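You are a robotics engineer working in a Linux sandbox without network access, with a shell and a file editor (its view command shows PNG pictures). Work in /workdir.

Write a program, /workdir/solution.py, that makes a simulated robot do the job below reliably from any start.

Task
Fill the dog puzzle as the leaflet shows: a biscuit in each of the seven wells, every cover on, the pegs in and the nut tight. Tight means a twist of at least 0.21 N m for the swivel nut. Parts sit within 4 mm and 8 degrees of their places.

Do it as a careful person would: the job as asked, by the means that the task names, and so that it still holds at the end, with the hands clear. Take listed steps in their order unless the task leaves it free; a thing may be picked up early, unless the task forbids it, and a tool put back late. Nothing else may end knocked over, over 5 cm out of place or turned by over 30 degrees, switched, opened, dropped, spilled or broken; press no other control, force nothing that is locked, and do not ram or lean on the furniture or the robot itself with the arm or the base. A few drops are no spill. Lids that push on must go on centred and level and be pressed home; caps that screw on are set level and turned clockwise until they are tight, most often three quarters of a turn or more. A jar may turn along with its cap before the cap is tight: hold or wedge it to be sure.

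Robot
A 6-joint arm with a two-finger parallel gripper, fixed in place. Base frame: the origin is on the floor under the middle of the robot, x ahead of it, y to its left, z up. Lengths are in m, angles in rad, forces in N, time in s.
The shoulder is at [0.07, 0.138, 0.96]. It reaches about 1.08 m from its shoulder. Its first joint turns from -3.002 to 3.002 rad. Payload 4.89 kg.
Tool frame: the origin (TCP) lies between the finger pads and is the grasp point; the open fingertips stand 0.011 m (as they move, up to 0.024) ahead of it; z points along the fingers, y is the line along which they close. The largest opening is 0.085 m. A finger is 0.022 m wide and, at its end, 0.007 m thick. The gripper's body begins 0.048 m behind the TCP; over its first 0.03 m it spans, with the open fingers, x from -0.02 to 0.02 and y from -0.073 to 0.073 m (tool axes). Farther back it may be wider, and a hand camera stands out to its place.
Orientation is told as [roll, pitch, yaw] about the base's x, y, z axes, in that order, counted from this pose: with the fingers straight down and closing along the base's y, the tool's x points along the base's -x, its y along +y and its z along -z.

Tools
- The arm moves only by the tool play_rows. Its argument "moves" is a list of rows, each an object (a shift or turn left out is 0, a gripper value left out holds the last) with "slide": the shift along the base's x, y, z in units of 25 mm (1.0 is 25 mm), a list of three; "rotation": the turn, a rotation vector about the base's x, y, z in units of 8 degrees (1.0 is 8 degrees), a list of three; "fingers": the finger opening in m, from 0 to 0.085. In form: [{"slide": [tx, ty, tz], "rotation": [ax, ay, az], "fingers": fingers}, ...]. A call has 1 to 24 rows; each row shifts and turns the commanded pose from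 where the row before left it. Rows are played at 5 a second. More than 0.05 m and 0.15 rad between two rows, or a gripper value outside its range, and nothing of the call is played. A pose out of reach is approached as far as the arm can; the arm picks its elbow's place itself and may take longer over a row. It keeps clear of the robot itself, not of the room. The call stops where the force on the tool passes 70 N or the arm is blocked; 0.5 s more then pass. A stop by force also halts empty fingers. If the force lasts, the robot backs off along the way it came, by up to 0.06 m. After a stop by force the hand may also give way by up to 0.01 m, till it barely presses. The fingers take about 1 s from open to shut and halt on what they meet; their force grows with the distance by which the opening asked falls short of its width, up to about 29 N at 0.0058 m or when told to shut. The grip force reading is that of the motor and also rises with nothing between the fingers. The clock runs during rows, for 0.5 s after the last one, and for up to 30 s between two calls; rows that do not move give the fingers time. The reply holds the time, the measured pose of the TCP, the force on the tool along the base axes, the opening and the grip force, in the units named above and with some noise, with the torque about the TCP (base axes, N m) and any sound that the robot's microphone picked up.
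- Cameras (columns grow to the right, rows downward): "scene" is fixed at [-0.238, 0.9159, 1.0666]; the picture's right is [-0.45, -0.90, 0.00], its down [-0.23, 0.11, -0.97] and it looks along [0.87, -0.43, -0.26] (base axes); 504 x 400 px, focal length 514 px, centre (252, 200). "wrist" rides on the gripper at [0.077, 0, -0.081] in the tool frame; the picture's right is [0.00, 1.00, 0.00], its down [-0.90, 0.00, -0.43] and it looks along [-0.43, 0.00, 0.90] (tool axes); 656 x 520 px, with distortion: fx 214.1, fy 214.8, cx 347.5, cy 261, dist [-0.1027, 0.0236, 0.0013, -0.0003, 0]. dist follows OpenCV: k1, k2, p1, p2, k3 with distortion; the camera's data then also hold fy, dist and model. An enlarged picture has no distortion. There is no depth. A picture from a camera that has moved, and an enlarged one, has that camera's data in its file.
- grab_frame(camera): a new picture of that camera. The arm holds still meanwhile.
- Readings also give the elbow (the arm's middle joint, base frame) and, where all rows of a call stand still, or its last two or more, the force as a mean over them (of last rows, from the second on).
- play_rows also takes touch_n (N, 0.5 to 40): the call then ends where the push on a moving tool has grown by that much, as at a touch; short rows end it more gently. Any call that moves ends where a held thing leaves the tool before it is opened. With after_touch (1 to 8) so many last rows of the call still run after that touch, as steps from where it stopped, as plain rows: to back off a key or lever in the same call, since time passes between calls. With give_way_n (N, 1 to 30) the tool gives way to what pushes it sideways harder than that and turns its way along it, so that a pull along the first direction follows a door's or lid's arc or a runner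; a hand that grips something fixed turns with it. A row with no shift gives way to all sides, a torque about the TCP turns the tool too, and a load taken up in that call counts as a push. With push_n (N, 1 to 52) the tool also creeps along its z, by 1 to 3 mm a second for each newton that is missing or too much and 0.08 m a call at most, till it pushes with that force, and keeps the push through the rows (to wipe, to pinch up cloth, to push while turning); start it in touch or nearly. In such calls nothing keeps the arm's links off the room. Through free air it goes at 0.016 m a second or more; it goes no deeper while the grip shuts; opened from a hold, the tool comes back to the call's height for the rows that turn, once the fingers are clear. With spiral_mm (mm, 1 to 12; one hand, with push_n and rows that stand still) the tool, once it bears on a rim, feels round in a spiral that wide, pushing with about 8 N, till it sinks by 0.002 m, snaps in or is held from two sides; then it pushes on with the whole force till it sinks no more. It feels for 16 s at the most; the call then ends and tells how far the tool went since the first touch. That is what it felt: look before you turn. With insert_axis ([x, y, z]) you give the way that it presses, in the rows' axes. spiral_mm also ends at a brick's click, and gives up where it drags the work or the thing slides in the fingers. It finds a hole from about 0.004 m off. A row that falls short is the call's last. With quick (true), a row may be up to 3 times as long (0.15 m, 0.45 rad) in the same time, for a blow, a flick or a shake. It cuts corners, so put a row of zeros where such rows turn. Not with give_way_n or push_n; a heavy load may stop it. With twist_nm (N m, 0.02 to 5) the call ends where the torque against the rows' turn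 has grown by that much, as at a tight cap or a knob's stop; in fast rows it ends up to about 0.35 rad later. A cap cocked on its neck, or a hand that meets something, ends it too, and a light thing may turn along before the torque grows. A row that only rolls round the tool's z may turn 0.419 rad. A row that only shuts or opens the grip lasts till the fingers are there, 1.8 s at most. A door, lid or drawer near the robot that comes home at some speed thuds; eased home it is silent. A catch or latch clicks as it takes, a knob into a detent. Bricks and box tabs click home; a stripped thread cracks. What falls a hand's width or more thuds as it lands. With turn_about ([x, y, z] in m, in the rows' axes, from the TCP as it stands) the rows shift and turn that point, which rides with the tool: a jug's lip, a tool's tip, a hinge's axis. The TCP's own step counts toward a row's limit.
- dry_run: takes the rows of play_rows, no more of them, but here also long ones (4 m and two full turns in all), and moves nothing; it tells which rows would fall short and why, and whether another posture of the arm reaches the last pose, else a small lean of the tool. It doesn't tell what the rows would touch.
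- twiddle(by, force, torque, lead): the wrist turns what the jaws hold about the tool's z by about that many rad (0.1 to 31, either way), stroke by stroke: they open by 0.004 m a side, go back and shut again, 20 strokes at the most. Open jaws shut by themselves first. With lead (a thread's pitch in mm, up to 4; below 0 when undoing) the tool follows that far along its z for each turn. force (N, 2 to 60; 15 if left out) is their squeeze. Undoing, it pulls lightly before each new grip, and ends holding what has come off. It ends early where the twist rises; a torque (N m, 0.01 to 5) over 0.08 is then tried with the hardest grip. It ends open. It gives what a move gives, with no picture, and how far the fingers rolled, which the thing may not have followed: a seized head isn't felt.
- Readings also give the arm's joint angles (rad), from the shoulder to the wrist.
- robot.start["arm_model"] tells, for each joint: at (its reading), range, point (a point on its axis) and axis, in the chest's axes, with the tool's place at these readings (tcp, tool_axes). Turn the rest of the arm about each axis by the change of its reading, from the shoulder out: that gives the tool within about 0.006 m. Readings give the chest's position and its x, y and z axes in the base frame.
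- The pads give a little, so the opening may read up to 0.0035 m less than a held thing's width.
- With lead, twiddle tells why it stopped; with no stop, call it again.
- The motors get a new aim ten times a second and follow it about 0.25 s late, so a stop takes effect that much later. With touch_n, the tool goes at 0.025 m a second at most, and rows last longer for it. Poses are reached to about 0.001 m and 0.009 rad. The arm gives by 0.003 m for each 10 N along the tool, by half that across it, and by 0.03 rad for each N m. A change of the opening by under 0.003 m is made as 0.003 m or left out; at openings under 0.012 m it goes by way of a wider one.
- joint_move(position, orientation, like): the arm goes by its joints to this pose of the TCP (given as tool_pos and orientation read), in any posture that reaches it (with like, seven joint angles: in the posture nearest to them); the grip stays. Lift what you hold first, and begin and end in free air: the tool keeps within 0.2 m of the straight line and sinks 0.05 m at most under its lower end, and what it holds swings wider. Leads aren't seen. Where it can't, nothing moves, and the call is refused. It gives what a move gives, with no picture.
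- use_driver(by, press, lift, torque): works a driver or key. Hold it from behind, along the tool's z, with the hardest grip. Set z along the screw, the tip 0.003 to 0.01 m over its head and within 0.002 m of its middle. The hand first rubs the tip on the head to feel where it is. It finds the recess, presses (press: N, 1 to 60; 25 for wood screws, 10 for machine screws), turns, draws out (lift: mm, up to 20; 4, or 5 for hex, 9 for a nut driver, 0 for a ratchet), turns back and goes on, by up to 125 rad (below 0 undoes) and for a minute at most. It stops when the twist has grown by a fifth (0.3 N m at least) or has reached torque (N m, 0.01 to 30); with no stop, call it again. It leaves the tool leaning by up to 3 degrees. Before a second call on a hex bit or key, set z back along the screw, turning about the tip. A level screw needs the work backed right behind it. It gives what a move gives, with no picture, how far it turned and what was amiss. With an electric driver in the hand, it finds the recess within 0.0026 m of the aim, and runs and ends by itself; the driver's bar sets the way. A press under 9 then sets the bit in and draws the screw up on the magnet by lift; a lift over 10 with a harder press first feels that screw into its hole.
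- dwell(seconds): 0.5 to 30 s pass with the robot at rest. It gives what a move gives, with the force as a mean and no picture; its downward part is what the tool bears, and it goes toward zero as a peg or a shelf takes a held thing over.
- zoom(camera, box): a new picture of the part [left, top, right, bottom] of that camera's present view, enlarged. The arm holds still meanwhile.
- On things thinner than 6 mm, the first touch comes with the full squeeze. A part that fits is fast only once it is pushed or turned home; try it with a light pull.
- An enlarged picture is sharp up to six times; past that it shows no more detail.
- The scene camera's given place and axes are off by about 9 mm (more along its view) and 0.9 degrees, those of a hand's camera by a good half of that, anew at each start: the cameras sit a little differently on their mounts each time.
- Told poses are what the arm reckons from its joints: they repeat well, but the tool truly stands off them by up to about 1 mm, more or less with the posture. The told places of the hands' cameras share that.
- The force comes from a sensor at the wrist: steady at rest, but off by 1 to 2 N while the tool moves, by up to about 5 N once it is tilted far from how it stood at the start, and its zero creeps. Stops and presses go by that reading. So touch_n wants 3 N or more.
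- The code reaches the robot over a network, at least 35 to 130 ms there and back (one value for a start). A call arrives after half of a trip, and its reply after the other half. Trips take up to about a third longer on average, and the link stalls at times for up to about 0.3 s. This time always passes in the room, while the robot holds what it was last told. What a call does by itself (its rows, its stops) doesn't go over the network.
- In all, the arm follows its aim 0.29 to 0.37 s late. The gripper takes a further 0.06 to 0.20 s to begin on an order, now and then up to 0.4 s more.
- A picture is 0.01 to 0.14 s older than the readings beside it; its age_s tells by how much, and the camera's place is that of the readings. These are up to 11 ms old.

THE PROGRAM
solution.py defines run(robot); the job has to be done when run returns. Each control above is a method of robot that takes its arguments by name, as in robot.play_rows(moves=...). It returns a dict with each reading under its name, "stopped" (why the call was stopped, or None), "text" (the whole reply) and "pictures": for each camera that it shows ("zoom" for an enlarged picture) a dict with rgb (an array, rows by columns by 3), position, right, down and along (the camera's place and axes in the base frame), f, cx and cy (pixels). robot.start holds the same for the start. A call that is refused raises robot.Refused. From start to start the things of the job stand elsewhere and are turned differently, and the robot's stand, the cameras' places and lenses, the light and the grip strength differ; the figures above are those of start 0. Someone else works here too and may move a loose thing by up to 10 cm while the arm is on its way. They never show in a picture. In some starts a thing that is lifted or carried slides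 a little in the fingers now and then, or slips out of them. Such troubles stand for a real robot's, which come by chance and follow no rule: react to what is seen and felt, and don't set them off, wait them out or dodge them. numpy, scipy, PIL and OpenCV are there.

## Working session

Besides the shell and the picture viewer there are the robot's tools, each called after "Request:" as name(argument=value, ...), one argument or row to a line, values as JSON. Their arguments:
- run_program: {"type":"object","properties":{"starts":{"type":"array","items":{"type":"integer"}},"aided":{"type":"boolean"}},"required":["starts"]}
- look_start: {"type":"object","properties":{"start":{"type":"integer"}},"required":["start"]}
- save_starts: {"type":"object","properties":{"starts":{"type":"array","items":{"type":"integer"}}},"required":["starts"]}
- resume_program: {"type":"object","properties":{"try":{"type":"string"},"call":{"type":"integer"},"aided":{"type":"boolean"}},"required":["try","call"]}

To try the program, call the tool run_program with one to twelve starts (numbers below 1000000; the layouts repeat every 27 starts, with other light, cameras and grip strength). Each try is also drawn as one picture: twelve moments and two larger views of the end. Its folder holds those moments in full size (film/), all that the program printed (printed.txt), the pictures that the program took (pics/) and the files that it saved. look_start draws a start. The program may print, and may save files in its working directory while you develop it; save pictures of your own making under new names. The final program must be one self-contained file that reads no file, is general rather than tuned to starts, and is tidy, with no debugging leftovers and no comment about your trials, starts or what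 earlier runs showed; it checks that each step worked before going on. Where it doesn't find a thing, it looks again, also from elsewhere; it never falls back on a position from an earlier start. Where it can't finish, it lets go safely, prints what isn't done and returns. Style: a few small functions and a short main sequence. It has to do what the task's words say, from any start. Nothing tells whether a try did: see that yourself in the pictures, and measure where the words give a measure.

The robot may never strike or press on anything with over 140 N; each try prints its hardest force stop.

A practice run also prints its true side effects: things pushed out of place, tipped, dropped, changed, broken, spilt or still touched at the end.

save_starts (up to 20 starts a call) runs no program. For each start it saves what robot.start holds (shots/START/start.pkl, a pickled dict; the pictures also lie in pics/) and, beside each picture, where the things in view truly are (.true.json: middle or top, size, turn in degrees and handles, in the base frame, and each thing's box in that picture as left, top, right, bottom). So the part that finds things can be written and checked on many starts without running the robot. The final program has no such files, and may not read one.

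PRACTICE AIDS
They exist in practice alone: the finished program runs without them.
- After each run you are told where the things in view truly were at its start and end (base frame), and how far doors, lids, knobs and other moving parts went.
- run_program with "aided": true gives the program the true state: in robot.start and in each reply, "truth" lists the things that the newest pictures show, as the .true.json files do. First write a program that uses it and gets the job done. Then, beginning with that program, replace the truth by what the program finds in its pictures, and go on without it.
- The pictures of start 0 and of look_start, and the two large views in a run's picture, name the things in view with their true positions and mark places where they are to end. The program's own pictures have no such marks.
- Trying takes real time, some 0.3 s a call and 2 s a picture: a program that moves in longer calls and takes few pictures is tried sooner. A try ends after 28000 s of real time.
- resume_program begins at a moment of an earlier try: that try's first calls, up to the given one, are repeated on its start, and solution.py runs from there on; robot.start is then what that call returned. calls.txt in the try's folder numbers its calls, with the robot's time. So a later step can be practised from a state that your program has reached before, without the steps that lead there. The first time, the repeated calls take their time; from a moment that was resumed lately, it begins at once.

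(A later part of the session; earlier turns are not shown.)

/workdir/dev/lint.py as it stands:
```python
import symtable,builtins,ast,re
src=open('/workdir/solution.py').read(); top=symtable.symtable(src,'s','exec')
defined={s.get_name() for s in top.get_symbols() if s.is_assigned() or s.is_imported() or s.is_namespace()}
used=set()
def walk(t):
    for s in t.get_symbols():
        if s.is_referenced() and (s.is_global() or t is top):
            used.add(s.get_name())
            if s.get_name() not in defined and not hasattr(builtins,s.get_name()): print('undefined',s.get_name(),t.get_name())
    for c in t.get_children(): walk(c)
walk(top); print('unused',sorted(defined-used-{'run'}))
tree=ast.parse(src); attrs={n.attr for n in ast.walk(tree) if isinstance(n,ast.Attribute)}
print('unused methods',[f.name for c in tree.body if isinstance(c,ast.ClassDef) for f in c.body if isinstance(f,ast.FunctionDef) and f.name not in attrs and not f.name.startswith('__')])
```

```bash
cd /workdir; ls; wc -l src/*.py dev/*; cat build.sh; cat src/1_geometry.py src/2_shapes.py
```

```text
build.sh
dev
pics
runs
shots
solution.py
src
start0
view
   115 src/1_geometry.py
   138 src/2_shapes.py
   242 src/3_vision.py
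   101 src/4_spot.py
   133 src/5_arm.py
   133 src/6_scene.py
   182 src/7_plan.py
   373 src/8_job.py
   165 src/9_main.py
    37 dev/base0.py
    51 dev/cal0.py
     1 dev/cal11.pkl
    68 dev/dims.py
    25 dev/dims2.py
     8 dev/drop1.py
     5 dev/ed.py
    38 dev/exp1.py
    83 dev/hooks.py
     3 dev/lg.sh
    13 dev/lint.py
    27 dev/off.py
    28 dev/replay.py
    18 dev/sheet.py
    15 dev/show.py
     8 dev/t1.py
    18 dev/t2.py
    30 dev/t3.py
    20 dev/t4.py
    17 dev/t5.py
    13 dev/t6.py
    17 dev/t7.py
    11 dev/t8.py
     7 dev/t_scene.py
    30 dev/vis0.py
  2173 total
#!/bin/bash
# ./build.sh [extra dev tail ...]   |   ./build.sh final
cd /workdir
if [ "$1" = final ]; then cat src/[0-9]_*.py | grep -v '#dev$' > solution.py; else cat src/[0-9]_*.py dev/hooks.py "$@" > solution.py; fi
python3 -c "import ast;ast.parse(open('solution.py').read())"; python3 dev/lint.py
"""Fill the dog puzzle in the leaflet's order: biscuits, sliders, bone, pegs, nut, lids.

The hand camera is calibrated on the board. Every part is found by its colour and measured by
fitting its outline, on the table, in the hand and in its place; the last step in is by feel.

Poses are 4 x 4 matrices. The "hand" frame is the tool frame with z pointing up the fingers and
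the camera on its -x side. A part's frame lies in the middle of its foot, the board's in the
middle of its top. Shapes are given in mm, all else in m.
"""
from contextlib import suppress
from copy import copy
from dataclasses import dataclass, field, replace
from itertools import chain, product
from operator import itemgetter

import cv2
import numpy as np
from scipy.ndimage import map_coordinates, uniform_filter1d
from scipy.optimize import least_squares
from scipy.spatial.transform import Rotation

MM = 0.001
DEG = np.pi / 180
CELL = 4 * MM        # of maps of the table
UP = np.array([0.0, 0.0, 1.0])


class Setback(Exception):
    """A step did not work out; it may be tried again."""


class Astray(Setback):
    """A part has fallen or been left somewhere near a point."""

    def __init__(self, text, point):
        super().__init__(text)
        self.point = point


class Failure(Exception):
    """The job cannot be finished."""


# ---------------------------------------------------------------- geometry

def pose(x=0.0, y=0.0, z=0.0, yaw=0.0, pitch=0.0, roll=0.0):
    result = np.eye(4)
    result[:3, :3] = Rotation.from_euler("xyz", [roll, pitch, yaw]).as_matrix()
    result[:3, 3] = x, y, z
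    return result


def nudged(frame, step):
    """The frame shifted by step[:3] and turned by step[3:6], both in its own axes."""
    change = np.eye(4)
    change[:3, :3] = cv2.Rodrigues(np.asarray(step[3:6], float))[0]
    change[:3, 3] = step[:3]
    return frame @ change


def raised(frame, height):
    return pose(z=height) @ frame


def inverse(frame):
    return np.linalg.inv(frame)


def carry(frame, points):
    return np.asarray(points) @ frame[:3, :3].T + frame[:3, 3]


def yaw_of(frame):
    return np.arctan2(-frame[0, 1], frame[1, 1])


def tilt_of(frame):
    return np.arccos(np.clip(frame[2, 2], -1, 1))


def apart(one, other):
    """Horizontal distance between two frames."""
    return np.linalg.norm(one[:2, 3] - other[:2, 3])


def wrap(angle, period=2 * np.pi):
    return (angle + period / 2) % period - period / 2


def best(results):
    """The (thing, score) pair with the highest score."""
    return max(results, key=lambda result: result[1])


def ring(radius, z, sides=32, x=0.0, y=0.0):
    """Corners of a regular polygon with the given inner radius and a flat side toward +x."""
    angles = (np.arange(sides) + 0.5) * 2 * np.pi / sides
    outer = radius / np.cos(np.pi / sides)
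    return np.c_[x + outer * np.cos(angles), y + outer * np.sin(angles), np.full(sides, z)] * MM


def turned(*profile, **where):
    """A convex solid from (radius, z) pairs."""
    return np.vstack([ring(radius, z, **where) for radius, z in profile])


def block(xs, ys, zs):
    return np.array([[x, y, z] for x in xs for y in ys for z in zs]) * MM


def grid(xs, ys, z, step=4.0):
    """Points that cover a level rectangle."""
    lines = [np.linspace(a, b, int((b - a) / step) + 2) for a, b in (xs, ys)]
    return block(*lines, [z])


# ---------------------------------------------------------------- the things of the job

@dataclass(eq=False)
class Shape:
    """Convex solids, the rims of holes, and the weights of log RGB that bring the outline out."""
    solids: list
    contrast: tuple
    rims: list = field(default_factory=list)


@dataclass(eq=False, kw_only=True)
class Kind(Shape):
    """A kind of loose part and how it is gripped."""
    name: str
    colour: tuple       # hue, its spread, least saturation; None for black
    period: float       # the turn after which it looks the same; 0 for a round one
    width: float        # where it is gripped
    tips: float         # height of the fingertips over its foot in the grip
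    shut: float = 0.0   # the opening asked for in the grip

    @property
    def height(self):
        return max(solid[:, 2].max() for solid in self.solids)

    @property
    def centre(self):
        """The middle of its bulk."""
        volumes = [np.ptp(solid, axis=0).prod() for solid in self.solids]
        return np.average([solid.mean(0) for solid in self.solids], axis=0, weights=volumes)

    @property
    def radius(self):
        return max(np.linalg.norm(solid[:, :2], axis=1).max() for solid in self.solids)


def knob(foot, top):
    return [turned((8, foot), (8, top - 5)),
            turned((8, top - 6.5), (8.9, top - 4.5), (8.9, top - 2), (8.4, top - 0.6), (7, top))]


def lid(name, colour, contrast, sides, plug, flange):
    solids = [turned((plug - 0.7, 0), (plug, 5.3), sides=sides),
              turned((flange, 5.3), (flange, 10.2), (flange - 0.8, 11), sides=sides)] + knob(11, 34)
    period = 2 * np.pi / sides if sides <= 6 else 0.0
    return Kind(solids, contrast, name=name, colour=colour, period=period, width=18 * MM, tips=16 * MM)


BISCUIT = Kind([turned((10.5, 0), (11.7, 1.5), (11.7, 9.5), (10.5, 11))], (1, -0.6, -0.4),
               name="biscuit", colour=(27, 11, 0.38), period=0.0, width=23.4 * MM, tips=4.5 * MM,
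               shut=20.6 * MM)
SLIDER = Kind([np.vstack([block((-26, 26), (-22, 22), (0, 6.2)), block((-25.2, 25.2), (-21.2, 21.2), [7])])]
              + knob(7, 30), (-1, 0, 1),
              name="slider", colour=(220, 18, 0.3), period=np.pi, width=18 * MM, tips=15.5 * MM)
BONE = Kind([block((-73.5, 73.5), (-20, 20), (0, 9.7))]
            + [turned((16.9, 0), (16.9, 9.7), x=x, y=y) for x in (-63, 63) for y in (-16, 16)],
            (1, -0.6, -0.4), [ring(4.5, 9.2), ring(6.4, 9.2, x=-64)],
            name="bone", colour=(23, 13, 0.42), period=2 * np.pi, width=40 * MM, tips=3.5 * MM)
PEG = Kind([turned((4.3, 0), (5.9, 1.8), (5.9, 18)),
            turned((8.2, 17.6), (9, 18.4), (9, 40.6), (7.9, 42.9), (5.6, 44))], (1, -1, 0),
           name="peg", colour=(1, 11, 0.35), period=0.0, width=18 * MM, tips=31.5 * MM)
NUT = Kind([turned((14.75, 0), (14.75, 15))], (-1 / 3, -1 / 3, -1 / 3),
           name="nut", colour=None, period=0.0, width=30 * MM, tips=4 * MM)
ROUND_LID = lid("round lid", (46, 8, 0.42), (0.5, 0.5, -1), 32, 17.8, 22.5)
SQUARE_LID = lid("square lid", (132, 25, 0.24), (-0.7, 1, -0.3), 4, 17, 21.5)
HEX_LID = lid("hexagonal lid", (268, 22, 0.28), (0.3, -1, 0.7), 6, 17, 21.3)
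WOOD = (33, 10, 0.2)
STAND = Kind([block((-75, 75), (-22, 22), (0, 18))], (1, 0, -1),
             name="peg holder", colour=WOOD, period=np.pi, width=44 * MM, tips=0.0)
KINDS = [BONE, STAND, SLIDER, PEG, ROUND_LID, SQUARE_LID, HEX_LID, NUT, BISCUIT]
# The leaflet leans back along +x from the middle of its lower edge.
LEAFLET = np.vstack([block((0, 146), (-215, 215), [0]), block([146], (-215, 215), [270])])

TABLE_GUESS = 0.74              # a usual table's height; the true one is measured on the board
BOARD_THICKNESS = 27 * MM
TRAY_FLOOR = 3.5 * MM
PITCH, TWIST = 1.25 * MM, 0.3   # of the stud's thread; the twist (N m) that the nut is tightened to
TRACK_Y, STUD = -62, (-70, 40)
# x, y, inner radius and sides of the wells and the peg holes
LID_WELLS = {ROUND_LID: (50, 64, 18.5, 32), SQUARE_LID: (89, 6, 17.5, 4), HEX_LID: (128, 64, 17.5, 6)}
WELLS = [(x, y, 16.5, 32) for x, y in ((41.5, TRACK_Y), (-41.5, TRACK_Y), (-106, 40), (-34, 40))]
WELLS += LID_WELLS.values()
PEG_HOLES = [(x, y, 6.3, 32) for x, y in ((78.5, TRACK_Y), (-78.5, TRACK_Y), (-134, 40))]
RAILS = [((-160, 160), (TRACK_Y + y - 5, TRACK_Y + y + 5), (0, 8)) for y in (-27.8, 27.8)]
LIPS = [((-68.5, 68.5), (TRACK_Y + y - 8.1, TRACK_Y + y + 8.1), (8, 12)) for y in (-24.7, 24.7)]
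STOP = ((-15.5, 15.5), (TRACK_Y - 23, TRACK_Y + 23), (0, 8))
FITTINGS = [block(*box) for box in RAILS + LIPS + [STOP]] + [turned((4, 0), (4, 23), x=STUD[0], y=STUD[1])]
BOARD = Shape([block((-160, 160), (-100, 100), (-27, -0.3))] + FITTINGS[:4], (1, 0, -1),
              [ring(radius, -0.6, sides, x, y) for x, y, radius, sides in WELLS + PEG_HOLES])


@dataclass(eq=False)
class Slot:
    """Where on the board a part belongs, and where it is set down to get there."""
    name: str
    kind: Kind
    place: np.ndarray
    entry: np.ndarray
    rim: float          # height over the board at which its foot could first catch


def slot(name, kind, x, y, z, entry=None, rim=0):
    place = pose(x * MM, y * MM, z * MM)
    return Slot(name, kind, place, place if entry is None else pose(*np.multiply(entry, MM)), rim * MM)


SLOTS = [slot(f"biscuit {n + 1}", BISCUIT, x, y, -19, (x, y, -3)) for n, (x, y, _, _) in enumerate(WELLS)]
SLOTS += [slot(f"slider {n + 1}", SLIDER, side * 41.5, TRACK_Y, 0, (side * 108, TRACK_Y, 0), rim=8)
          for n, side in enumerate((1, -1))]
SLOTS += [slot("bone", BONE, *STUD, 0, rim=23)]
SLOTS += [slot(f"peg {n + 1}", PEG, x, y, top - 18, rim=top)
          for n, ((x, y, _, _), top) in enumerate(zip(PEG_HOLES, (0, 0, 10)))]
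SLOTS += [slot("nut", NUT, *STUD, 10, (*STUD, 17.5), rim=23)]
SLOTS += [slot(kind.name, kind, x, y, -6) for kind, (x, y, _, _) in LID_WELLS.items()]


def fingertips(opening):
    """How far the fingertips stand ahead of the TCP."""
    return 0.0242 - 0.0132 * ((opening - 0.012) / 0.073) ** 2


def gripper_solids(opening):
    """The gripper as the hand camera sees it, in the hand frame."""
    half, tip = opening / 2 / MM, -fingertips(opening) / MM
    solids = [block((-30, 30), (-40, 40), (48, 62))]
    for side in (-1, 1):
        solids += [block((-11.5, 11.5), side * (half + np.array([0, 8.5])), (tip - 0.5, tip + 38)),
                   block((-8, 8), side * (half + np.array([6, 13.5])), (tip + 4, tip + 38)),
                   np.vstack([block((-18, 18), side * (half + np.array([0, 20])), [tip + 37]),
                              block((-20, 20), side * np.array([half * 0.4, half * 0.7 + 48]), [52])])]
    return solids


def gripper_boxes(opening):
    """Lowest and highest corners of boxes round the fingers, the wrist, its plug and the camera."""
    solids = gripper_solids(opening) + [block((-45, 45), (-45, 45), [75]), block((30, 65), (-20, 20), [52]),
                                        block((-108, -40), (-25, 25), [62])]
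    return np.array([(solid.min(0), solid.max(0)) for solid in solids])
```

```bash
cd /workdir; cat src/3_vision.py src/4_spot.py
```

```text
# ---------------------------------------------------------------- pictures

def camera_frame(picture):
    frame = np.eye(4)
    axes = np.column_stack([picture["right"], picture["down"], picture["along"]])
    frame[:3, :3] = Rotation.from_matrix(axes).as_matrix()
    frame[:3, 3] = picture["position"]
    return frame


def white_balance(rgb):
    """Channel gains that make the dull parts of a picture grey."""
    pixels = rgb.reshape(-1, 3)[::7].astype(np.float32) + 1
    pixels = pixels[(pixels.min(1) > 50) & (pixels.max(1) < 230)]
    shares = pixels / pixels.mean(1, keepdims=True)
    dull = np.abs(shares - np.median(shares, 0)).max(1) < 0.06
    return (1 / np.median(shares[dull], 0)).astype(np.float32)


class View:
    """An undistorted picture, its camera, and what the gripper hides in it."""

    def __init__(self, picture, gains, fix=np.eye(4), hand=None, opening=0.0):
        self.told = camera_frame(picture)
        self.camera = self.told @ fix
        self.f = picture["f"]
        self.centre = np.array([picture["cx"], picture["cy"]]) - 0.5
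        self.hand = hand
        rgb = cv2.GaussianBlur(picture["rgb"].astype(np.float32), (0, 0), 0.8) * gains
        self.log = np.log(rgb + 8)
        self.hue, self.saturation, self.value = cv2.split(cv2.cvtColor(rgb, cv2.COLOR_RGB2HSV))
        self.hidden = np.zeros(rgb.shape[:2], bool)
        if hand is not None:
            self.hidden = self.cover(hand, gripper_solids(opening))

    def project(self, points, camera=None):
        camera = self.camera if camera is None else camera
        local = (np.asarray(points) - camera[:3, 3]) @ camera[:3, :3]
        return local[..., :2] / np.maximum(local[..., 2:], 0.004) * self.f + self.centre

    def ground(self, pixels, z):
        """Where the rays through these pixels meet the level z."""
        flat = (np.asarray(pixels, float) - self.centre) / self.f
        rays = np.concatenate([flat, np.ones_like(flat[..., :1])], -1) @ self.camera[:3, :3].T
        origin = self.camera[:3, 3]
        return origin + rays * (z - origin[2]) / np.minimum(rays[..., 2:], -0.02)

    def scale(self, point):
        """Pixels to the metre at a point."""
        return self.f / max((point - self.camera[:3, 3]) @ self.camera[:3, 2], 0.02)

    def cover(self, frame, solids):
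        """The pixels that convex solids cover."""
        mask = np.zeros(self.hue.shape, np.uint8)
        for solid in solids:
            pixels = np.clip(self.project(carry(frame, solid)), -2e4, 2e4)
            hull = cv2.convexHull(np.round(pixels * 8).astype(np.int32))
            cv2.fillConvexPoly(mask, hull, 1, shift=3)
        return mask > 0

    def behind(self, things):
        """The same picture with the pixels hidden that these (frame, solids) cover."""
        other = copy(self)
        for frame, solids in things:
            other.hidden = other.hidden | grown(self.cover(frame, solids))
        return other

    def sample(self, plane, pixels, outside=np.nan):
        where = [pixels[..., 1], pixels[..., 0]]
        return map_coordinates(plane.astype(np.float32), where, order=1, cval=outside)

    def coloured(self, colour):
        """The pixels of a colour, given as (hue, spread of the hue, least saturation)."""
        hue, spread, saturation = colour
        near = np.abs(wrap(self.hue - hue, 360)) < spread
        return near & (self.saturation > saturation) & (self.value > 18) & ~self.hidden


def disc(radius):
    return cv2.getStructuringElement(cv2.MORPH_ELLIPSE, (2 * radius + 1,) * 2)


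def grown(mask):
    return cv2.dilate(mask.view(np.uint8), disc(2)) > 0


def filled(mask):
    mask = mask.astype(np.uint8)
    contours, _ = cv2.findContours(mask, cv2.RETR_EXTERNAL, cv2.CHAIN_APPROX_SIMPLE)
    return cv2.drawContours(mask, contours, -1, 1, cv2.FILLED) > 0


def blobs(mask, least=12):
    """The pixels (column, row) of each connected patch of a mask."""
    count, labels, stats, _ = cv2.connectedComponentsWithStats(mask.astype(np.uint8))
    for label in range(1, count):
        left, top, width, height, area = stats[label]
        if area >= least:
            rows, columns = np.nonzero(labels[top:top + height, left:left + width] == label)
            yield np.c_[columns + left, rows + top]


# ---------------------------------------------------------------- fitting shapes to edges

def trace(view, frame, corners, spacing):
    """Points along a closed line, and the picture's directions across it toward the outside."""
    pixels = view.project(carry(frame, corners))
    sides = np.roll(pixels, -1, 0) - pixels
    lengths = np.linalg.norm(sides, axis=1) + 1e-9
    ends = np.cumsum(lengths)
    along = np.arange(spacing / 2, ends[-1], max(spacing, ends[-1] / 400))
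    side = np.searchsorted(ends, along)
    rest = ((ends[side] - along) / lengths[side])[:, None]
    points = corners[side] * rest + np.roll(corners, -1, 0)[side] * (1 - rest)
    sense = np.sign(cv2.contourArea(pixels.astype(np.float32), oriented=True))
    return points, sense * np.c_[sides[side, 1], -sides[side, 0]] / lengths[side, None]


def outline(view, frame, solids, spacing):
    """Points and outward directions of the outline that convex solids have together."""
    hulls = [solid[cv2.convexHull(view.project(carry(frame, solid)).astype(np.float32),
                                  returnPoints=False)[:, 0]] for solid in solids]
    points, normals = map(np.vstack, zip(*(trace(view, frame, hull, spacing) for hull in hulls)))
    beyond = view.project(carry(frame, points)) + 2.5 * normals
    free = view.sample(view.cover(frame, solids), beyond, 0) < 0.01
    return points[free], normals[free]


def seek(view, frame, points, normals, plane, radius):
    """Where `plane` falls most steeply along each normal; unseen points are left out."""
    steps = np.arange(-radius - 1, radius + 1.1, 0.5)
    pixels = view.project(carry(frame, points))
    lines = pixels[:, None] + normals[:, None] * steps[None, :, None]
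    seen = view.sample(view.hidden, lines, 1).max(1, initial=0) < 0.5
    fall = -2 * np.gradient(view.sample(plane, lines[seen]), axis=1)
    best = (fall / (1 + (steps / (2 * radius)) ** 2))[:, 1:-1].argmax(1) + 1
    before, peak, after = (fall[np.arange(len(best)), best + k] for k in (-1, 0, 1))
    between = np.clip(0.5 * (before - after) / np.minimum(before - 2 * peak + after, -1e-6), -1, 1)
    found = pixels[seen] + normals[seen] * (steps[best] + 0.5 * between)[:, None]
    return points[seen], normals[seen], found, peak > 0.022


def match(view, frame, shape, radius):
    """Pairs points of a shape's outline and hole rims with edges within `radius` (m) of them."""
    scale = view.scale(frame[:3, 3])
    reach, spacing = max(radius * scale, 2.0), np.clip(1.5 * MM * scale, 2.0, 7.0)
    contrast = view.log @ np.float32(shape.contrast)
    pairs = [seek(view, frame, *outline(view, frame, shape.solids, spacing), contrast, reach)]
    if shape.rims:
        rims = [trace(view, frame, rim, spacing / 2) for rim in shape.rims]
        points, normals = map(np.vstack, zip(*rims))
        pairs.append(seek(view, frame, points, -normals, view.log.mean(2), reach))
    return tuple(np.concatenate(column) for column in zip(*pairs))


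def misfit(view, frame, pairs, camera=None):
    """Signed pixel distances between the shape and the edges paired with it."""
    points, normals, found, clear = pairs
    return ((view.project(carry(frame, points), camera) - found) * normals).sum(1)[clear]


def fit(views, shape, frame, doubt, radii):
    """The pose near `frame` that suits the pictures, and the share of the shape's edges found.

    `doubt` tells how far each of the six coordinates may be off, `radii` how far from the shape
    its edges are sought in each round. Blur widens or narrows outlines; that is fitted too.
    """
    scales = [view.scale(frame[:3, 3]) for view in views]
    scale = np.mean(scales)
    doubt, step = np.r_[doubt, 0.03 * MM + 0.1 / scale], np.zeros(7)

    def errors(trial):
        return np.concatenate([misfit(view, nudged(frame, trial), pair) / own + trial[6]
                               for view, pair, own in zip(views, pairs, scales)])

    def costs(trial):
        ratios = errors(trial) / max(radius / 5, 0.5 / scale)
        return np.r_[np.sign(ratios) * np.sqrt(np.log1p(ratios ** 2)), 1.5 * trial / doubt]

    for radius in np.multiply(radii, MM):
        pairs = [match(view, nudged(frame, step), shape, radius) for view in views]
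        clear = np.concatenate([pair[3] for pair in pairs])
        if clear.sum() < 12:
            return frame, 0.0
        step = least_squares(costs, step, x_scale=doubt, max_nfev=12).x
    return nudged(frame, step), (np.abs(errors(step)) < max(0.35 * MM, 1 / scale)).sum() / len(clear)


# ---------------------------------------------------------------- finding the board

def wooden_slabs(view, z):
    """Rough poses of the wide wooden patches at level z, the largest in the picture first."""
    line = np.arange(-1.2, 1.2, CELL)
    floor = np.stack([*np.meshgrid(line, line), np.full((len(line),) * 2, z)], -1)
    wood = (view.sample(view.coloured(WOOD), view.project(floor), 0) > 0.5).astype(np.uint8)
    wood = cv2.morphologyEx(cv2.morphologyEx(wood, cv2.MORPH_CLOSE, disc(2)), cv2.MORPH_OPEN, disc(10))
    slabs = []
    for cells in blobs(wood, 0.025 / CELL ** 2):
        middle, sides, angle = cv2.minAreaRect(line[cells].astype(np.float32))
        frame = pose(*middle, z, (angle + 90 * (sides[0] < sides[1])) * DEG)
        slabs.append((len(cells) * view.scale(frame[:3, 3]) ** 3, frame))
    return [frame for _, frame in sorted(slabs, key=lambda slab: -slab[0])]


def find_board(view, z):
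    """The board's pose from a picture that shows it from above, or None."""
    doubt = [20 * MM, 20 * MM, 10 * MM, 0.3 * DEG, 0.3 * DEG, 5 * DEG]
    for rough in wooden_slabs(view, z):
        frame, share = best(fit([view], BOARD, rough @ pose(yaw=turn), doubt, (20, 12, 6, 3, 2)) for turn in (0, np.pi))
        if share > 0.6:
            return level(frame)
    return None


def level(frame):
    return pose(*frame[:3, 3], yaw_of(frame))


def calibrate(views, board):
    """The error of the hand camera's told place, the board's pose, and the share of edges found."""
    def unpack(values):
        return nudged(np.eye(4), values[:6]), board @ pose(*values[6:])

    values = np.zeros(10)
    doubt = np.r_[[6 * MM] * 3, [0.6 * DEG] * 3, [20 * MM] * 3, 3 * DEG]
    for radius in np.array([10, 6, 3, 1.5, 1.2]) * MM:
        fix, frame = unpack(values)
        for view in views:
            view.camera = view.told @ fix
        pairs = [match(view, frame, BOARD, radius) for view in views]

        def errors(trial):
            fix, frame = unpack(trial)
            return np.concatenate([misfit(view, frame, pair, view.told @ fix) / view.scale(frame[:3, 3])
                                   for view, pair in zip(views, pairs)])

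        values = least_squares(lambda trial: np.r_[errors(trial) / (radius / 4), trial / doubt],
                               values, x_scale=doubt, loss="cauchy").x
    share = (np.abs(errors(values)) < 0.8 * MM).sum() / max(sum(len(pair[3]) for pair in pairs), 1)
    return *unpack(values), share



# ---------------------------------------------------------------- finding the leaflet and the parts

def find_leaflet(views, board, base):
    """The pose of the leaflet's lower edge, a step from grey to white behind the board, or None."""
    away = np.arctan2(*(board[:2, 3] - base[:2])[::-1])
    planes = [np.where(view.hidden, np.nan, view.log.min(2)) for view in views]
    depths, widths = np.arange(0.08, 0.45, CELL), np.arange(-0.5, 0.5, CELL)
    floor = np.stack([*np.meshgrid(depths, widths, indexing="ij"), np.zeros((len(depths), len(widths)))], -1)
    length, options = int(np.ptp(LEAFLET[:, 1]) / CELL), []
    for turn in np.arange(-50, 50, 1.0) * DEG:
        frame, steps, seen = pose(*board[:2, 3], board[2, 3] - BOARD_THICKNESS, away + turn), 0, 1e-3
        for view, plane in zip(views, planes):
            pixels = view.project(carry(frame, floor))
            white, grey = view.sample(plane, pixels), view.sample(view.saturation, pixels) < 0.2
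            step = np.clip((white[3:] - white[:-3]) / 0.2, 0, 1) * grey[3:] * grey[:-3]
            steps, seen = steps + np.nan_to_num(step), seen + np.isfinite(step)
        inside, around = (uniform_filter1d(steps / seen, size, mode="constant") * size for size in (length, length + 30))
        shares = (2 * inside - around) / length
        row, column = np.unravel_index(shares.argmax(), shares.shape)
        options.append((frame @ pose(depths[row + 1], widths[column]), shares[row, column]))
    frame, share = best(options)
    say("leaflet", frame[:3, 3], yaw_of(frame) / DEG, share, max([s for f, s in options if apart(f, frame) > 0.1] + [0]))  #dev
    return frame if share > 0.55 else None


def painted(view, kind):
    """Masks of the pixels that have the colour of a kind of part, from lenient to strict."""
    if kind.colour is None:
        shrink = 8 / (view.f * 0.035 / max(view.camera[2, 3] - TABLE_GUESS, 0.1))
        small = cv2.resize(view.value.clip(0, 255).astype(np.uint8), None, fx=shrink, fy=shrink)
        around = cv2.resize(cv2.medianBlur(small, 25), view.value.shape[::-1])
        masks = [(view.value < share * around) & (view.saturation < 0.4) & ~view.hidden
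                 for share in (0.8, 0.68, 0.56)]
    else:
        masks = [view.coloured(np.add(kind.colour, (0, 0, more))) for more in (0, 0.08, 0.16)]
    return [cv2.morphologyEx(mask.view(np.uint8), cv2.MORPH_OPEN, disc(1)) > 0 for mask in masks]


def overlap(view, kind, frame, patch):
    """How well a part in this pose covers a patch of pixels (0 to 1), and the middle of what it covers."""
    cover = view.cover(frame, kind.solids) & ~view.hidden
    moments = cv2.moments(cover.view(np.uint8), True)
    shared = cover[patch[:, 1], patch[:, 0]].sum()
    middle = np.array([moments["m10"], moments["m01"]]) / moments["m00"] if moments["m00"] else patch.mean(0)
    return shared / (moments["m00"] + len(patch) - shared), middle


def attitudes(kind, tilts, step=15 * DEG):
    """Turns of a part about its foot: upright, or tilted every way by the given degrees."""
    spins = np.arange(0, max(min(kind.period, np.pi), DEG), 2 * step)
    for tilt in tilts:
        for yaw in np.arange(0, 2 * np.pi if tilt % 180 else max(kind.period, DEG), step):
            for spin in spins if tilt % 180 else [0]:
                yield pose(yaw=yaw, pitch=tilt * DEG) @ pose(yaw=spin)


def lay_over(view, kind, patch, attitude, z):
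    """The pose in which a part, resting on level z, best covers a patch, and how well it does."""
    frame = raised(attitude, z - carry(attitude, np.vstack(kind.solids))[:, 2].min())
    centre = carry(frame, kind.centre)
    target = view.ground(patch.mean(0), centre[2])
    frame = pose(*(target - centre)) @ frame
    frame = pose(*(target - view.ground(overlap(view, kind, frame, patch)[1], centre[2]))) @ frame
    return frame, overlap(view, kind, frame, patch)[0]


def triangulate(views, pixels):
    """The point nearest to the rays through one pixel of each picture."""
    origins = [view.camera[:3, 3] for view in views]
    rays = [view.ground(pixel, 0) - origin for view, pixel, origin in zip(views, pixels, origins)]
    across = [np.eye(3) - np.outer(ray, ray) / (ray @ ray) for ray in rays]
    return np.linalg.solve(sum(across), sum(matrix @ origin for matrix, origin in zip(across, origins)))


def find_pose(views, kind, patches):
    """The pose of a part that may lie any way, from its patches in pictures from several sides."""
    def score(frame):
        return np.mean([overlap(view, kind, frame, patch)[0] for view, patch in zip(views, patches)])

    def centred(frame):
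        middles = [overlap(view, kind, frame, patch)[1] for view, patch in zip(views, patches)]
        return pose(*(centre - triangulate(views, middles))) @ frame

    centre = triangulate(views, [patch.mean(0) for patch in patches])
    tilts = {BONE: (0, 15), BISCUIT: (0, 25, 55, 90), NUT: (0, 25, 55, 90)}.get(kind, (0, 25, 55, 90, 123, 180))
    frames = [pose(*(centre - carry(turn, kind.centre))) @ turn for turn in attitudes(kind, tilts, 20 * DEG)]
    frames = sorted(map(centred, sorted(frames, key=score)[-24:]), key=score)[-5:]
    if kind is BONE:
        frames += [frame @ pose(yaw=np.pi) for frame in frames]
    return best(measure(views, kind, frame, 2 * FREE, (5, 3, 2, 1, 0.8)) for frame in frames)


STANDING = np.array([4 * MM, 4 * MM, 0.02 * MM, 0.01 * DEG, 0.01 * DEG, 6 * DEG])
FREE = np.array([4 * MM, 4 * MM, 2 * MM, 8 * DEG, 8 * DEG, 6 * DEG])


def measure(views, kind, frame, doubt=STANDING, radii=(4, 2, 1, 0.8)):
    """A part's exact pose, and the share of its outline that was found there."""
    return fit(views, kind, frame, doubt * [1, 1, 1, 1, 1, 1 if kind.period else 1e-3], radii)
```

```bash
cd /workdir; cat src/5_arm.py src/6_scene.py
```

```text
# ---------------------------------------------------------------- the arm and its camera

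class Arm:
    """Moves, grips and pictures; every move starts from the pose last measured."""

    def __init__(self, robot):
        self.robot = robot
        self.note(robot.start)
        self.lens = robot.start["pictures"]["wrist"]
        self.mount = inverse(self.hand) @ camera_frame(self.lens)
        self.gains = white_balance(self.lens["rgb"])
        self.fix = np.eye(4)
        model = robot.start["arm_model"]
        points, axes = np.array(model["point"]), np.array(model["axis"])
        self.base = points[0] + robot.start["chest position"]
        self.links = sum(np.linalg.norm(np.cross(points[b] - points[a], axes[1])) for a, b in ((1, 3), (3, 4)))
        self.sideways = (points[5] - points[0]) @ axes[1]
        self.wrist = abs((points[6] - points[5]) @ axes[5])
        self.length = abs((model["tcp"] - points[5]) @ axes[6])
        self.roll_limit = model["range"][6][1] - 8 * DEG

    def note(self, reply):
        roll, pitch, yaw = reply["orientation"]
        self.hand = pose(*reply["tool_pos"], yaw, pitch, roll)
        self.opening = reply["gripper_width"]
        self.force = np.array(reply["contact_force"])
        self.squeeze = reply["grip_force"]
        self.clock = reply["clock"]  #dev
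        if self.clock > CAP: raise Failure("dev cap")  #dev
        return reply

    def bearing(self, point):
        """The first joint's angle that brings the wrist to a point."""
        x, y = point[:2] - self.base[:2]
        return np.arctan2(y, x) - np.arcsin(min(self.sideways / np.hypot(x, y), 1))

    def roll(self, hand):
        """How far the hand is turned from looking straight away from the robot."""
        return wrap(yaw_of(hand) - self.bearing(hand[:3, 3] + self.length * hand[:3, 2]))

    def forearm_end(self, hand):
        """Where the forearm meets the wrist at this pose."""
        wrist = hand[:3, 3] + self.length * hand[:3, 2]
        bearing = self.bearing(wrist)
        normal = np.array([-np.sin(bearing), np.cos(bearing), 0])
        outward = np.cross(normal, hand[:3, 2])
        return wrist - self.wrist * outward / np.linalg.norm(outward) - self.sideways * normal

    def slack(self, hand):
        """How much farther the arm could stretch at this pose."""
        return self.links - np.linalg.norm(self.forearm_end(hand) - self.base)

    def reaches(self, hand, spare=8 * MM):
        return self.slack(hand) > spare and abs(self.roll(hand)) < self.roll_limit

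    def path(self, start, goal, stride):
        """Poses from start to goal, turning the way that the last joint allows."""
        def lean(hand):
            return Rotation.from_matrix((pose(yaw=-yaw_of(hand)) @ hand)[:3, :3]).as_rotvec()

        turn = wrap(yaw_of(goal) - yaw_of(start))
        turn += 2 * np.pi * np.round((self.roll(goal) - self.roll(start) - turn) / (2 * np.pi))
        shift, first, tilt = goal[:3, 3] - start[:3, 3], lean(start), lean(goal) - lean(start)
        count = int(max(np.linalg.norm(shift) / stride, np.hypot(turn, np.linalg.norm(tilt)) / 0.13)) + 1
        return [nudged(pose(*(start[:3, 3] + part * shift), yaw_of(start) + part * turn),
                       np.r_[0, 0, 0, first + part * tilt]) for part in np.arange(1, count + 1) / count]

    def play(self, rows, **options):
        """Plays rows in as many calls as they need; tells why they stopped early, if they did."""
        for first in range(0, len(rows), 24):
            reply = self.note(self.robot.play_rows(moves=rows[first:first + 24], **options))
            if reply["stopped"]:
                return reply["stopped"]
        return None

    def move(self, *goals, fingers=None, stride=0.035, **options):
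        poses = [self.hand]
        for goal in goals:
            poses += self.path(poses[-1], goal, stride)
        rows = [{"slide": ((b[:3, 3] - a[:3, 3]) / 0.025).tolist(),
                 "rotation": (Rotation.from_matrix(b[:3, :3] @ a[:3, :3].T).as_rotvec() / (8 * DEG)).tolist()}
                for a, b in zip(poses, poses[1:])]
        if fingers is not None:
            rows[-1]["fingers"] = float(fingers)
        return self.play(rows, **options)

    def shift(self, vector, **options):
        return self.move(pose(*vector) @ self.hand, **options)

    def grip(self, opening):
        self.play([{"fingers": float(np.clip(opening, 0, 0.085))}])

    def press(self, force, **options):
        """Pushes straight down."""
        return self.play([{}] * 6, push_n=force, insert_axis=[0, 0, -1], **options)

    def picture(self, point, span):
        """A picture from the hand that shows `span` to each side of a point."""
        height, width = self.lens["rgb"].shape[:2]
        local = carry(inverse(self.hand @ self.mount @ self.fix), point)
        flat = local[:2] / max(local[2], 0.02)
        k1, k2 = self.lens["dist"][:2]
        square = min(flat @ flat, 3.0)
        middle = flat * (1 + k1 * square + k2 * square ** 2) * self.lens["f"]
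        half = np.clip(span * self.lens["f"] / max(local[2], 0.02), height / 12, height / 2)
        half = np.array([half * width / height, half])
        middle = np.clip(middle + [self.lens["cx"], self.lens["cy"]], half, [width, height] - half)
        box = [int(round(edge)) for edge in np.r_[middle - half, middle + half]]
        picture = self.robot.zoom(camera="wrist", box=box)["pictures"]["zoom"]
        self.hand = camera_frame(picture) @ inverse(self.mount)
        self.count = getattr(self, 'count', -1) + 1  #dev
        return picture

    def balance(self, point):
        """Sets the white balance on the table round a point."""
        self.gains = white_balance(self.picture(point, 0.22)["rgb"])

    def look(self, point, span):
        return View(self.picture(point, span), self.gains, self.fix, self.hand, self.opening)

    def viewpoint(self, point, distance, turn=0.0, slant=10 * DEG, ahead=20 * DEG):
        """A pose within reach from which the camera sees a point, `slant` off the vertical and
        `ahead` off the fingers' direction."""
        yaw = self.bearing(point) + turn
        for extra in np.arange(0, 50, 2.5) * DEG:
            heading = pose(*point, yaw, -(slant + extra))
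            hand = pose(yaw=yaw, pitch=min(ahead - slant - extra, 15 * DEG))
            hand[:3, 3] = carry(heading, [0, 0, distance]) - hand[:3, :3] @ self.mount[:3, 3]
            if self.reaches(hand, 15 * MM):
                break
        return hand



# ---------------------------------------------------------------- what stands where

@dataclass(eq=False)
class Part:
    kind: Kind
    frame: np.ndarray
    score: float = 1.0      # how well it matched the picture

    @property
    def middle(self):
        return carry(self.frame, self.kind.centre)

    @property
    def body(self):
        return self.frame, self.kind.solids


def roof(frame, solid):
    """Points over the footprint of a convex solid, at the height of its top."""
    corners = carry(frame, solid)
    hull = cv2.convexHull(corners[:, :2].astype(np.float32))[:, 0].astype(float)
    rim = np.vstack([np.linspace(a, b, int(np.linalg.norm(b - a) / CELL) + 1, endpoint=False)
                     for a, b in zip(hull, np.roll(hull, -1, 0))])
    rings = np.linspace(0, 1, int(min(cv2.minAreaRect(hull.astype(np.float32))[1]) / 0.012) + 2)
    points = (rim.mean(0) + rings[:, None, None] * (rim - rim.mean(0))).reshape(-1, 2)
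    return np.c_[points, np.full(len(points), corners[:, 2].max())]


class Scene:
    """The board, the leaflet and the parts as they were last seen."""

    def __init__(self, board, leaflet):
        self.board, self.leaflet = board, leaflet
        self.loose = []
        self.done = []          # slots that have been filled
        self.stray = None       # the kind of part that may have fallen over or lie on the board
        self.tray = []          # points at which biscuits lay on their tray
        self.vacated = []       # points of the table from which parts were taken
        self.doubted = []       # points at which a close look found no part that could be taken
        self.bumps = []         # points at which the fingers met something unseen

    @property
    def table(self):
        return self.board[2, 3] - BOARD_THICKNESS

    def on_board(self, point):
        return np.all(np.abs(carry(inverse(self.board), point)[:2]) < np.array([160, 100]) * MM)

    def on_tray(self, point, margin):
        return any(np.linalg.norm((point - other)[:2]) < margin for other in self.tray)

    def of_kind(self, kind):
        return [part for part in self.loose if part.kind is kind]

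    def waiting(self, kind):
        """The empty slots for a kind of part."""
        return [slot for slot in SLOTS if slot.kind is kind and slot not in self.done]

    def forget_strays(self):
        """Stops looking for fallen parts once there are none."""
        if not self.waiting(self.stray):
            self.loose = [part for part in self.loose if part.kind is not self.stray]
        if not any(self.on_board(part.middle) or tilt_of(part.frame) > DEG for part in self.of_kind(self.stray)):
            self.stray = None

    def covers(self):
        """The parts that have been put on top of the board."""
        return [Part(slot.kind, self.board @ slot.place) for slot in self.done if slot.kind is not BISCUIT]

    def leaflet_points(self):
        points = grid((0, 146), (-225, 225), 0, step=6)
        return carry(self.leaflet, points + np.outer(points[:, 0], UP) * 270 / 146 - [10 * MM, 0, 0])

    def obstacles(self, without=None):
        """Points on top of all that the gripper has to keep clear of."""
        parts = [part for part in self.loose if part is not without and part.score > 0.6] + self.covers()
        return np.vstack([self.leaflet_points(), carry(self.board, grid((-160, 160), (-100, 100), 0, step=7))]
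                         + [roof(self.board, solid) for solid in FITTINGS] + self.bumps
                         + [roof(part.frame, solid) for part in parts for solid in part.kind.solids])

    def explained(self, view, kind):
        """The pixels where the colour of a kind of part has some other reason."""
        things = [(self.leaflet, [LEAFLET])] + [part.body for part in self.covers() if part.kind is kind]
        if kind in (BONE, STAND, BISCUIT, NUT):
            wells = [ring(radius + 1, 0, sides, x, y) for x, y, radius, sides in WELLS + PEG_HOLES]
            things.append((self.board, BOARD.solids if kind is not self.stray else wells * (kind is BISCUIT)))
        if kind in (STAND, BISCUIT):
            things += [part.body for part in self.loose + self.covers()
                       if part.kind in (STAND, BONE) and part.kind is not kind and part.score > 0.6]
        return view.behind(things).hidden

    def spot(self, view, kind, mask):
        """Yields the parts of one kind that a mask of their colour shows; known ones keep a pose that still fits."""
        fallen = kind is self.stray and kind not in (BONE, BISCUIT)
        for patch in blobs(mask, 30):
            aloft = self.on_board(view.ground(patch.mean(0), self.board[2, 3] + kind.centre[2]))
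            z = self.board[2, 3] if aloft else self.table + (kind is BISCUIT) * TRAY_FLOOR
            middle = view.ground(patch.mean(0), z + kind.centre[2])
            size = len(patch) / view.cover(pose(*middle[:2], z), kind.solids).sum().clip(1)
            if 0.3 < size < 2.8 and np.linalg.norm(middle - self.board[:3, 3]) < 0.75:
                frame, score = best(lay_over(view, kind, patch, turn, z) for turn in attitudes(kind, [0]))
                if kind.period:
                    frame, score = best(lay_over(view, kind, patch, pose(yaw=yaw_of(frame) + turn * DEG), z)
                                        for turn in (-6, -3, 0, 3, 6))
                if fallen and score < 0.8:
                    frame, score = best([(frame, score)] + [lay_over(view, kind, patch, turn, z) for turn in
                                                            attitudes(kind, [90, 123], 30 * DEG)])
                known = [part for part in self.of_kind(kind) if part.score > 0.7
                         and overlap(view, kind, part.frame, patch)[0] > max(score - 0.04, 0.5)]
                if known:
                    yield known[0]
                elif score > (0.35 if fallen and kind is not NUT else 0.65 if aloft else 0.5):
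                    yield Part(kind, frame, score)

    def update(self, view):
        """Brings the list of loose parts up to date with a picture."""
        def same(one, other):
            return np.linalg.norm((one.middle - other.middle)[:2]) < max(1.5 * one.kind.radius, 20 * MM)

        for kind in KINDS:
            masks, explained, found = painted(view, kind), self.explained(view, kind), []
            for part in sorted((part for mask in masks for part in self.spot(view, kind, filled(mask & ~explained))),
                               key=lambda part: -part.score):
                if not any(same(part, other) for other in found):
                    found.append(part)
            for part in self.of_kind(kind):
                in_sight = view.sample(view.hidden, view.project(part.middle[None]), 1)[0] < 0.5
                shown = (masks[0] & ~explained)[view.cover(*part.body) & ~view.hidden]
                if any(same(part, new) for new in found) or (in_sight and shown.sum() < 0.25 * len(shown)):
                    self.loose.remove(part)
            self.loose += found
```

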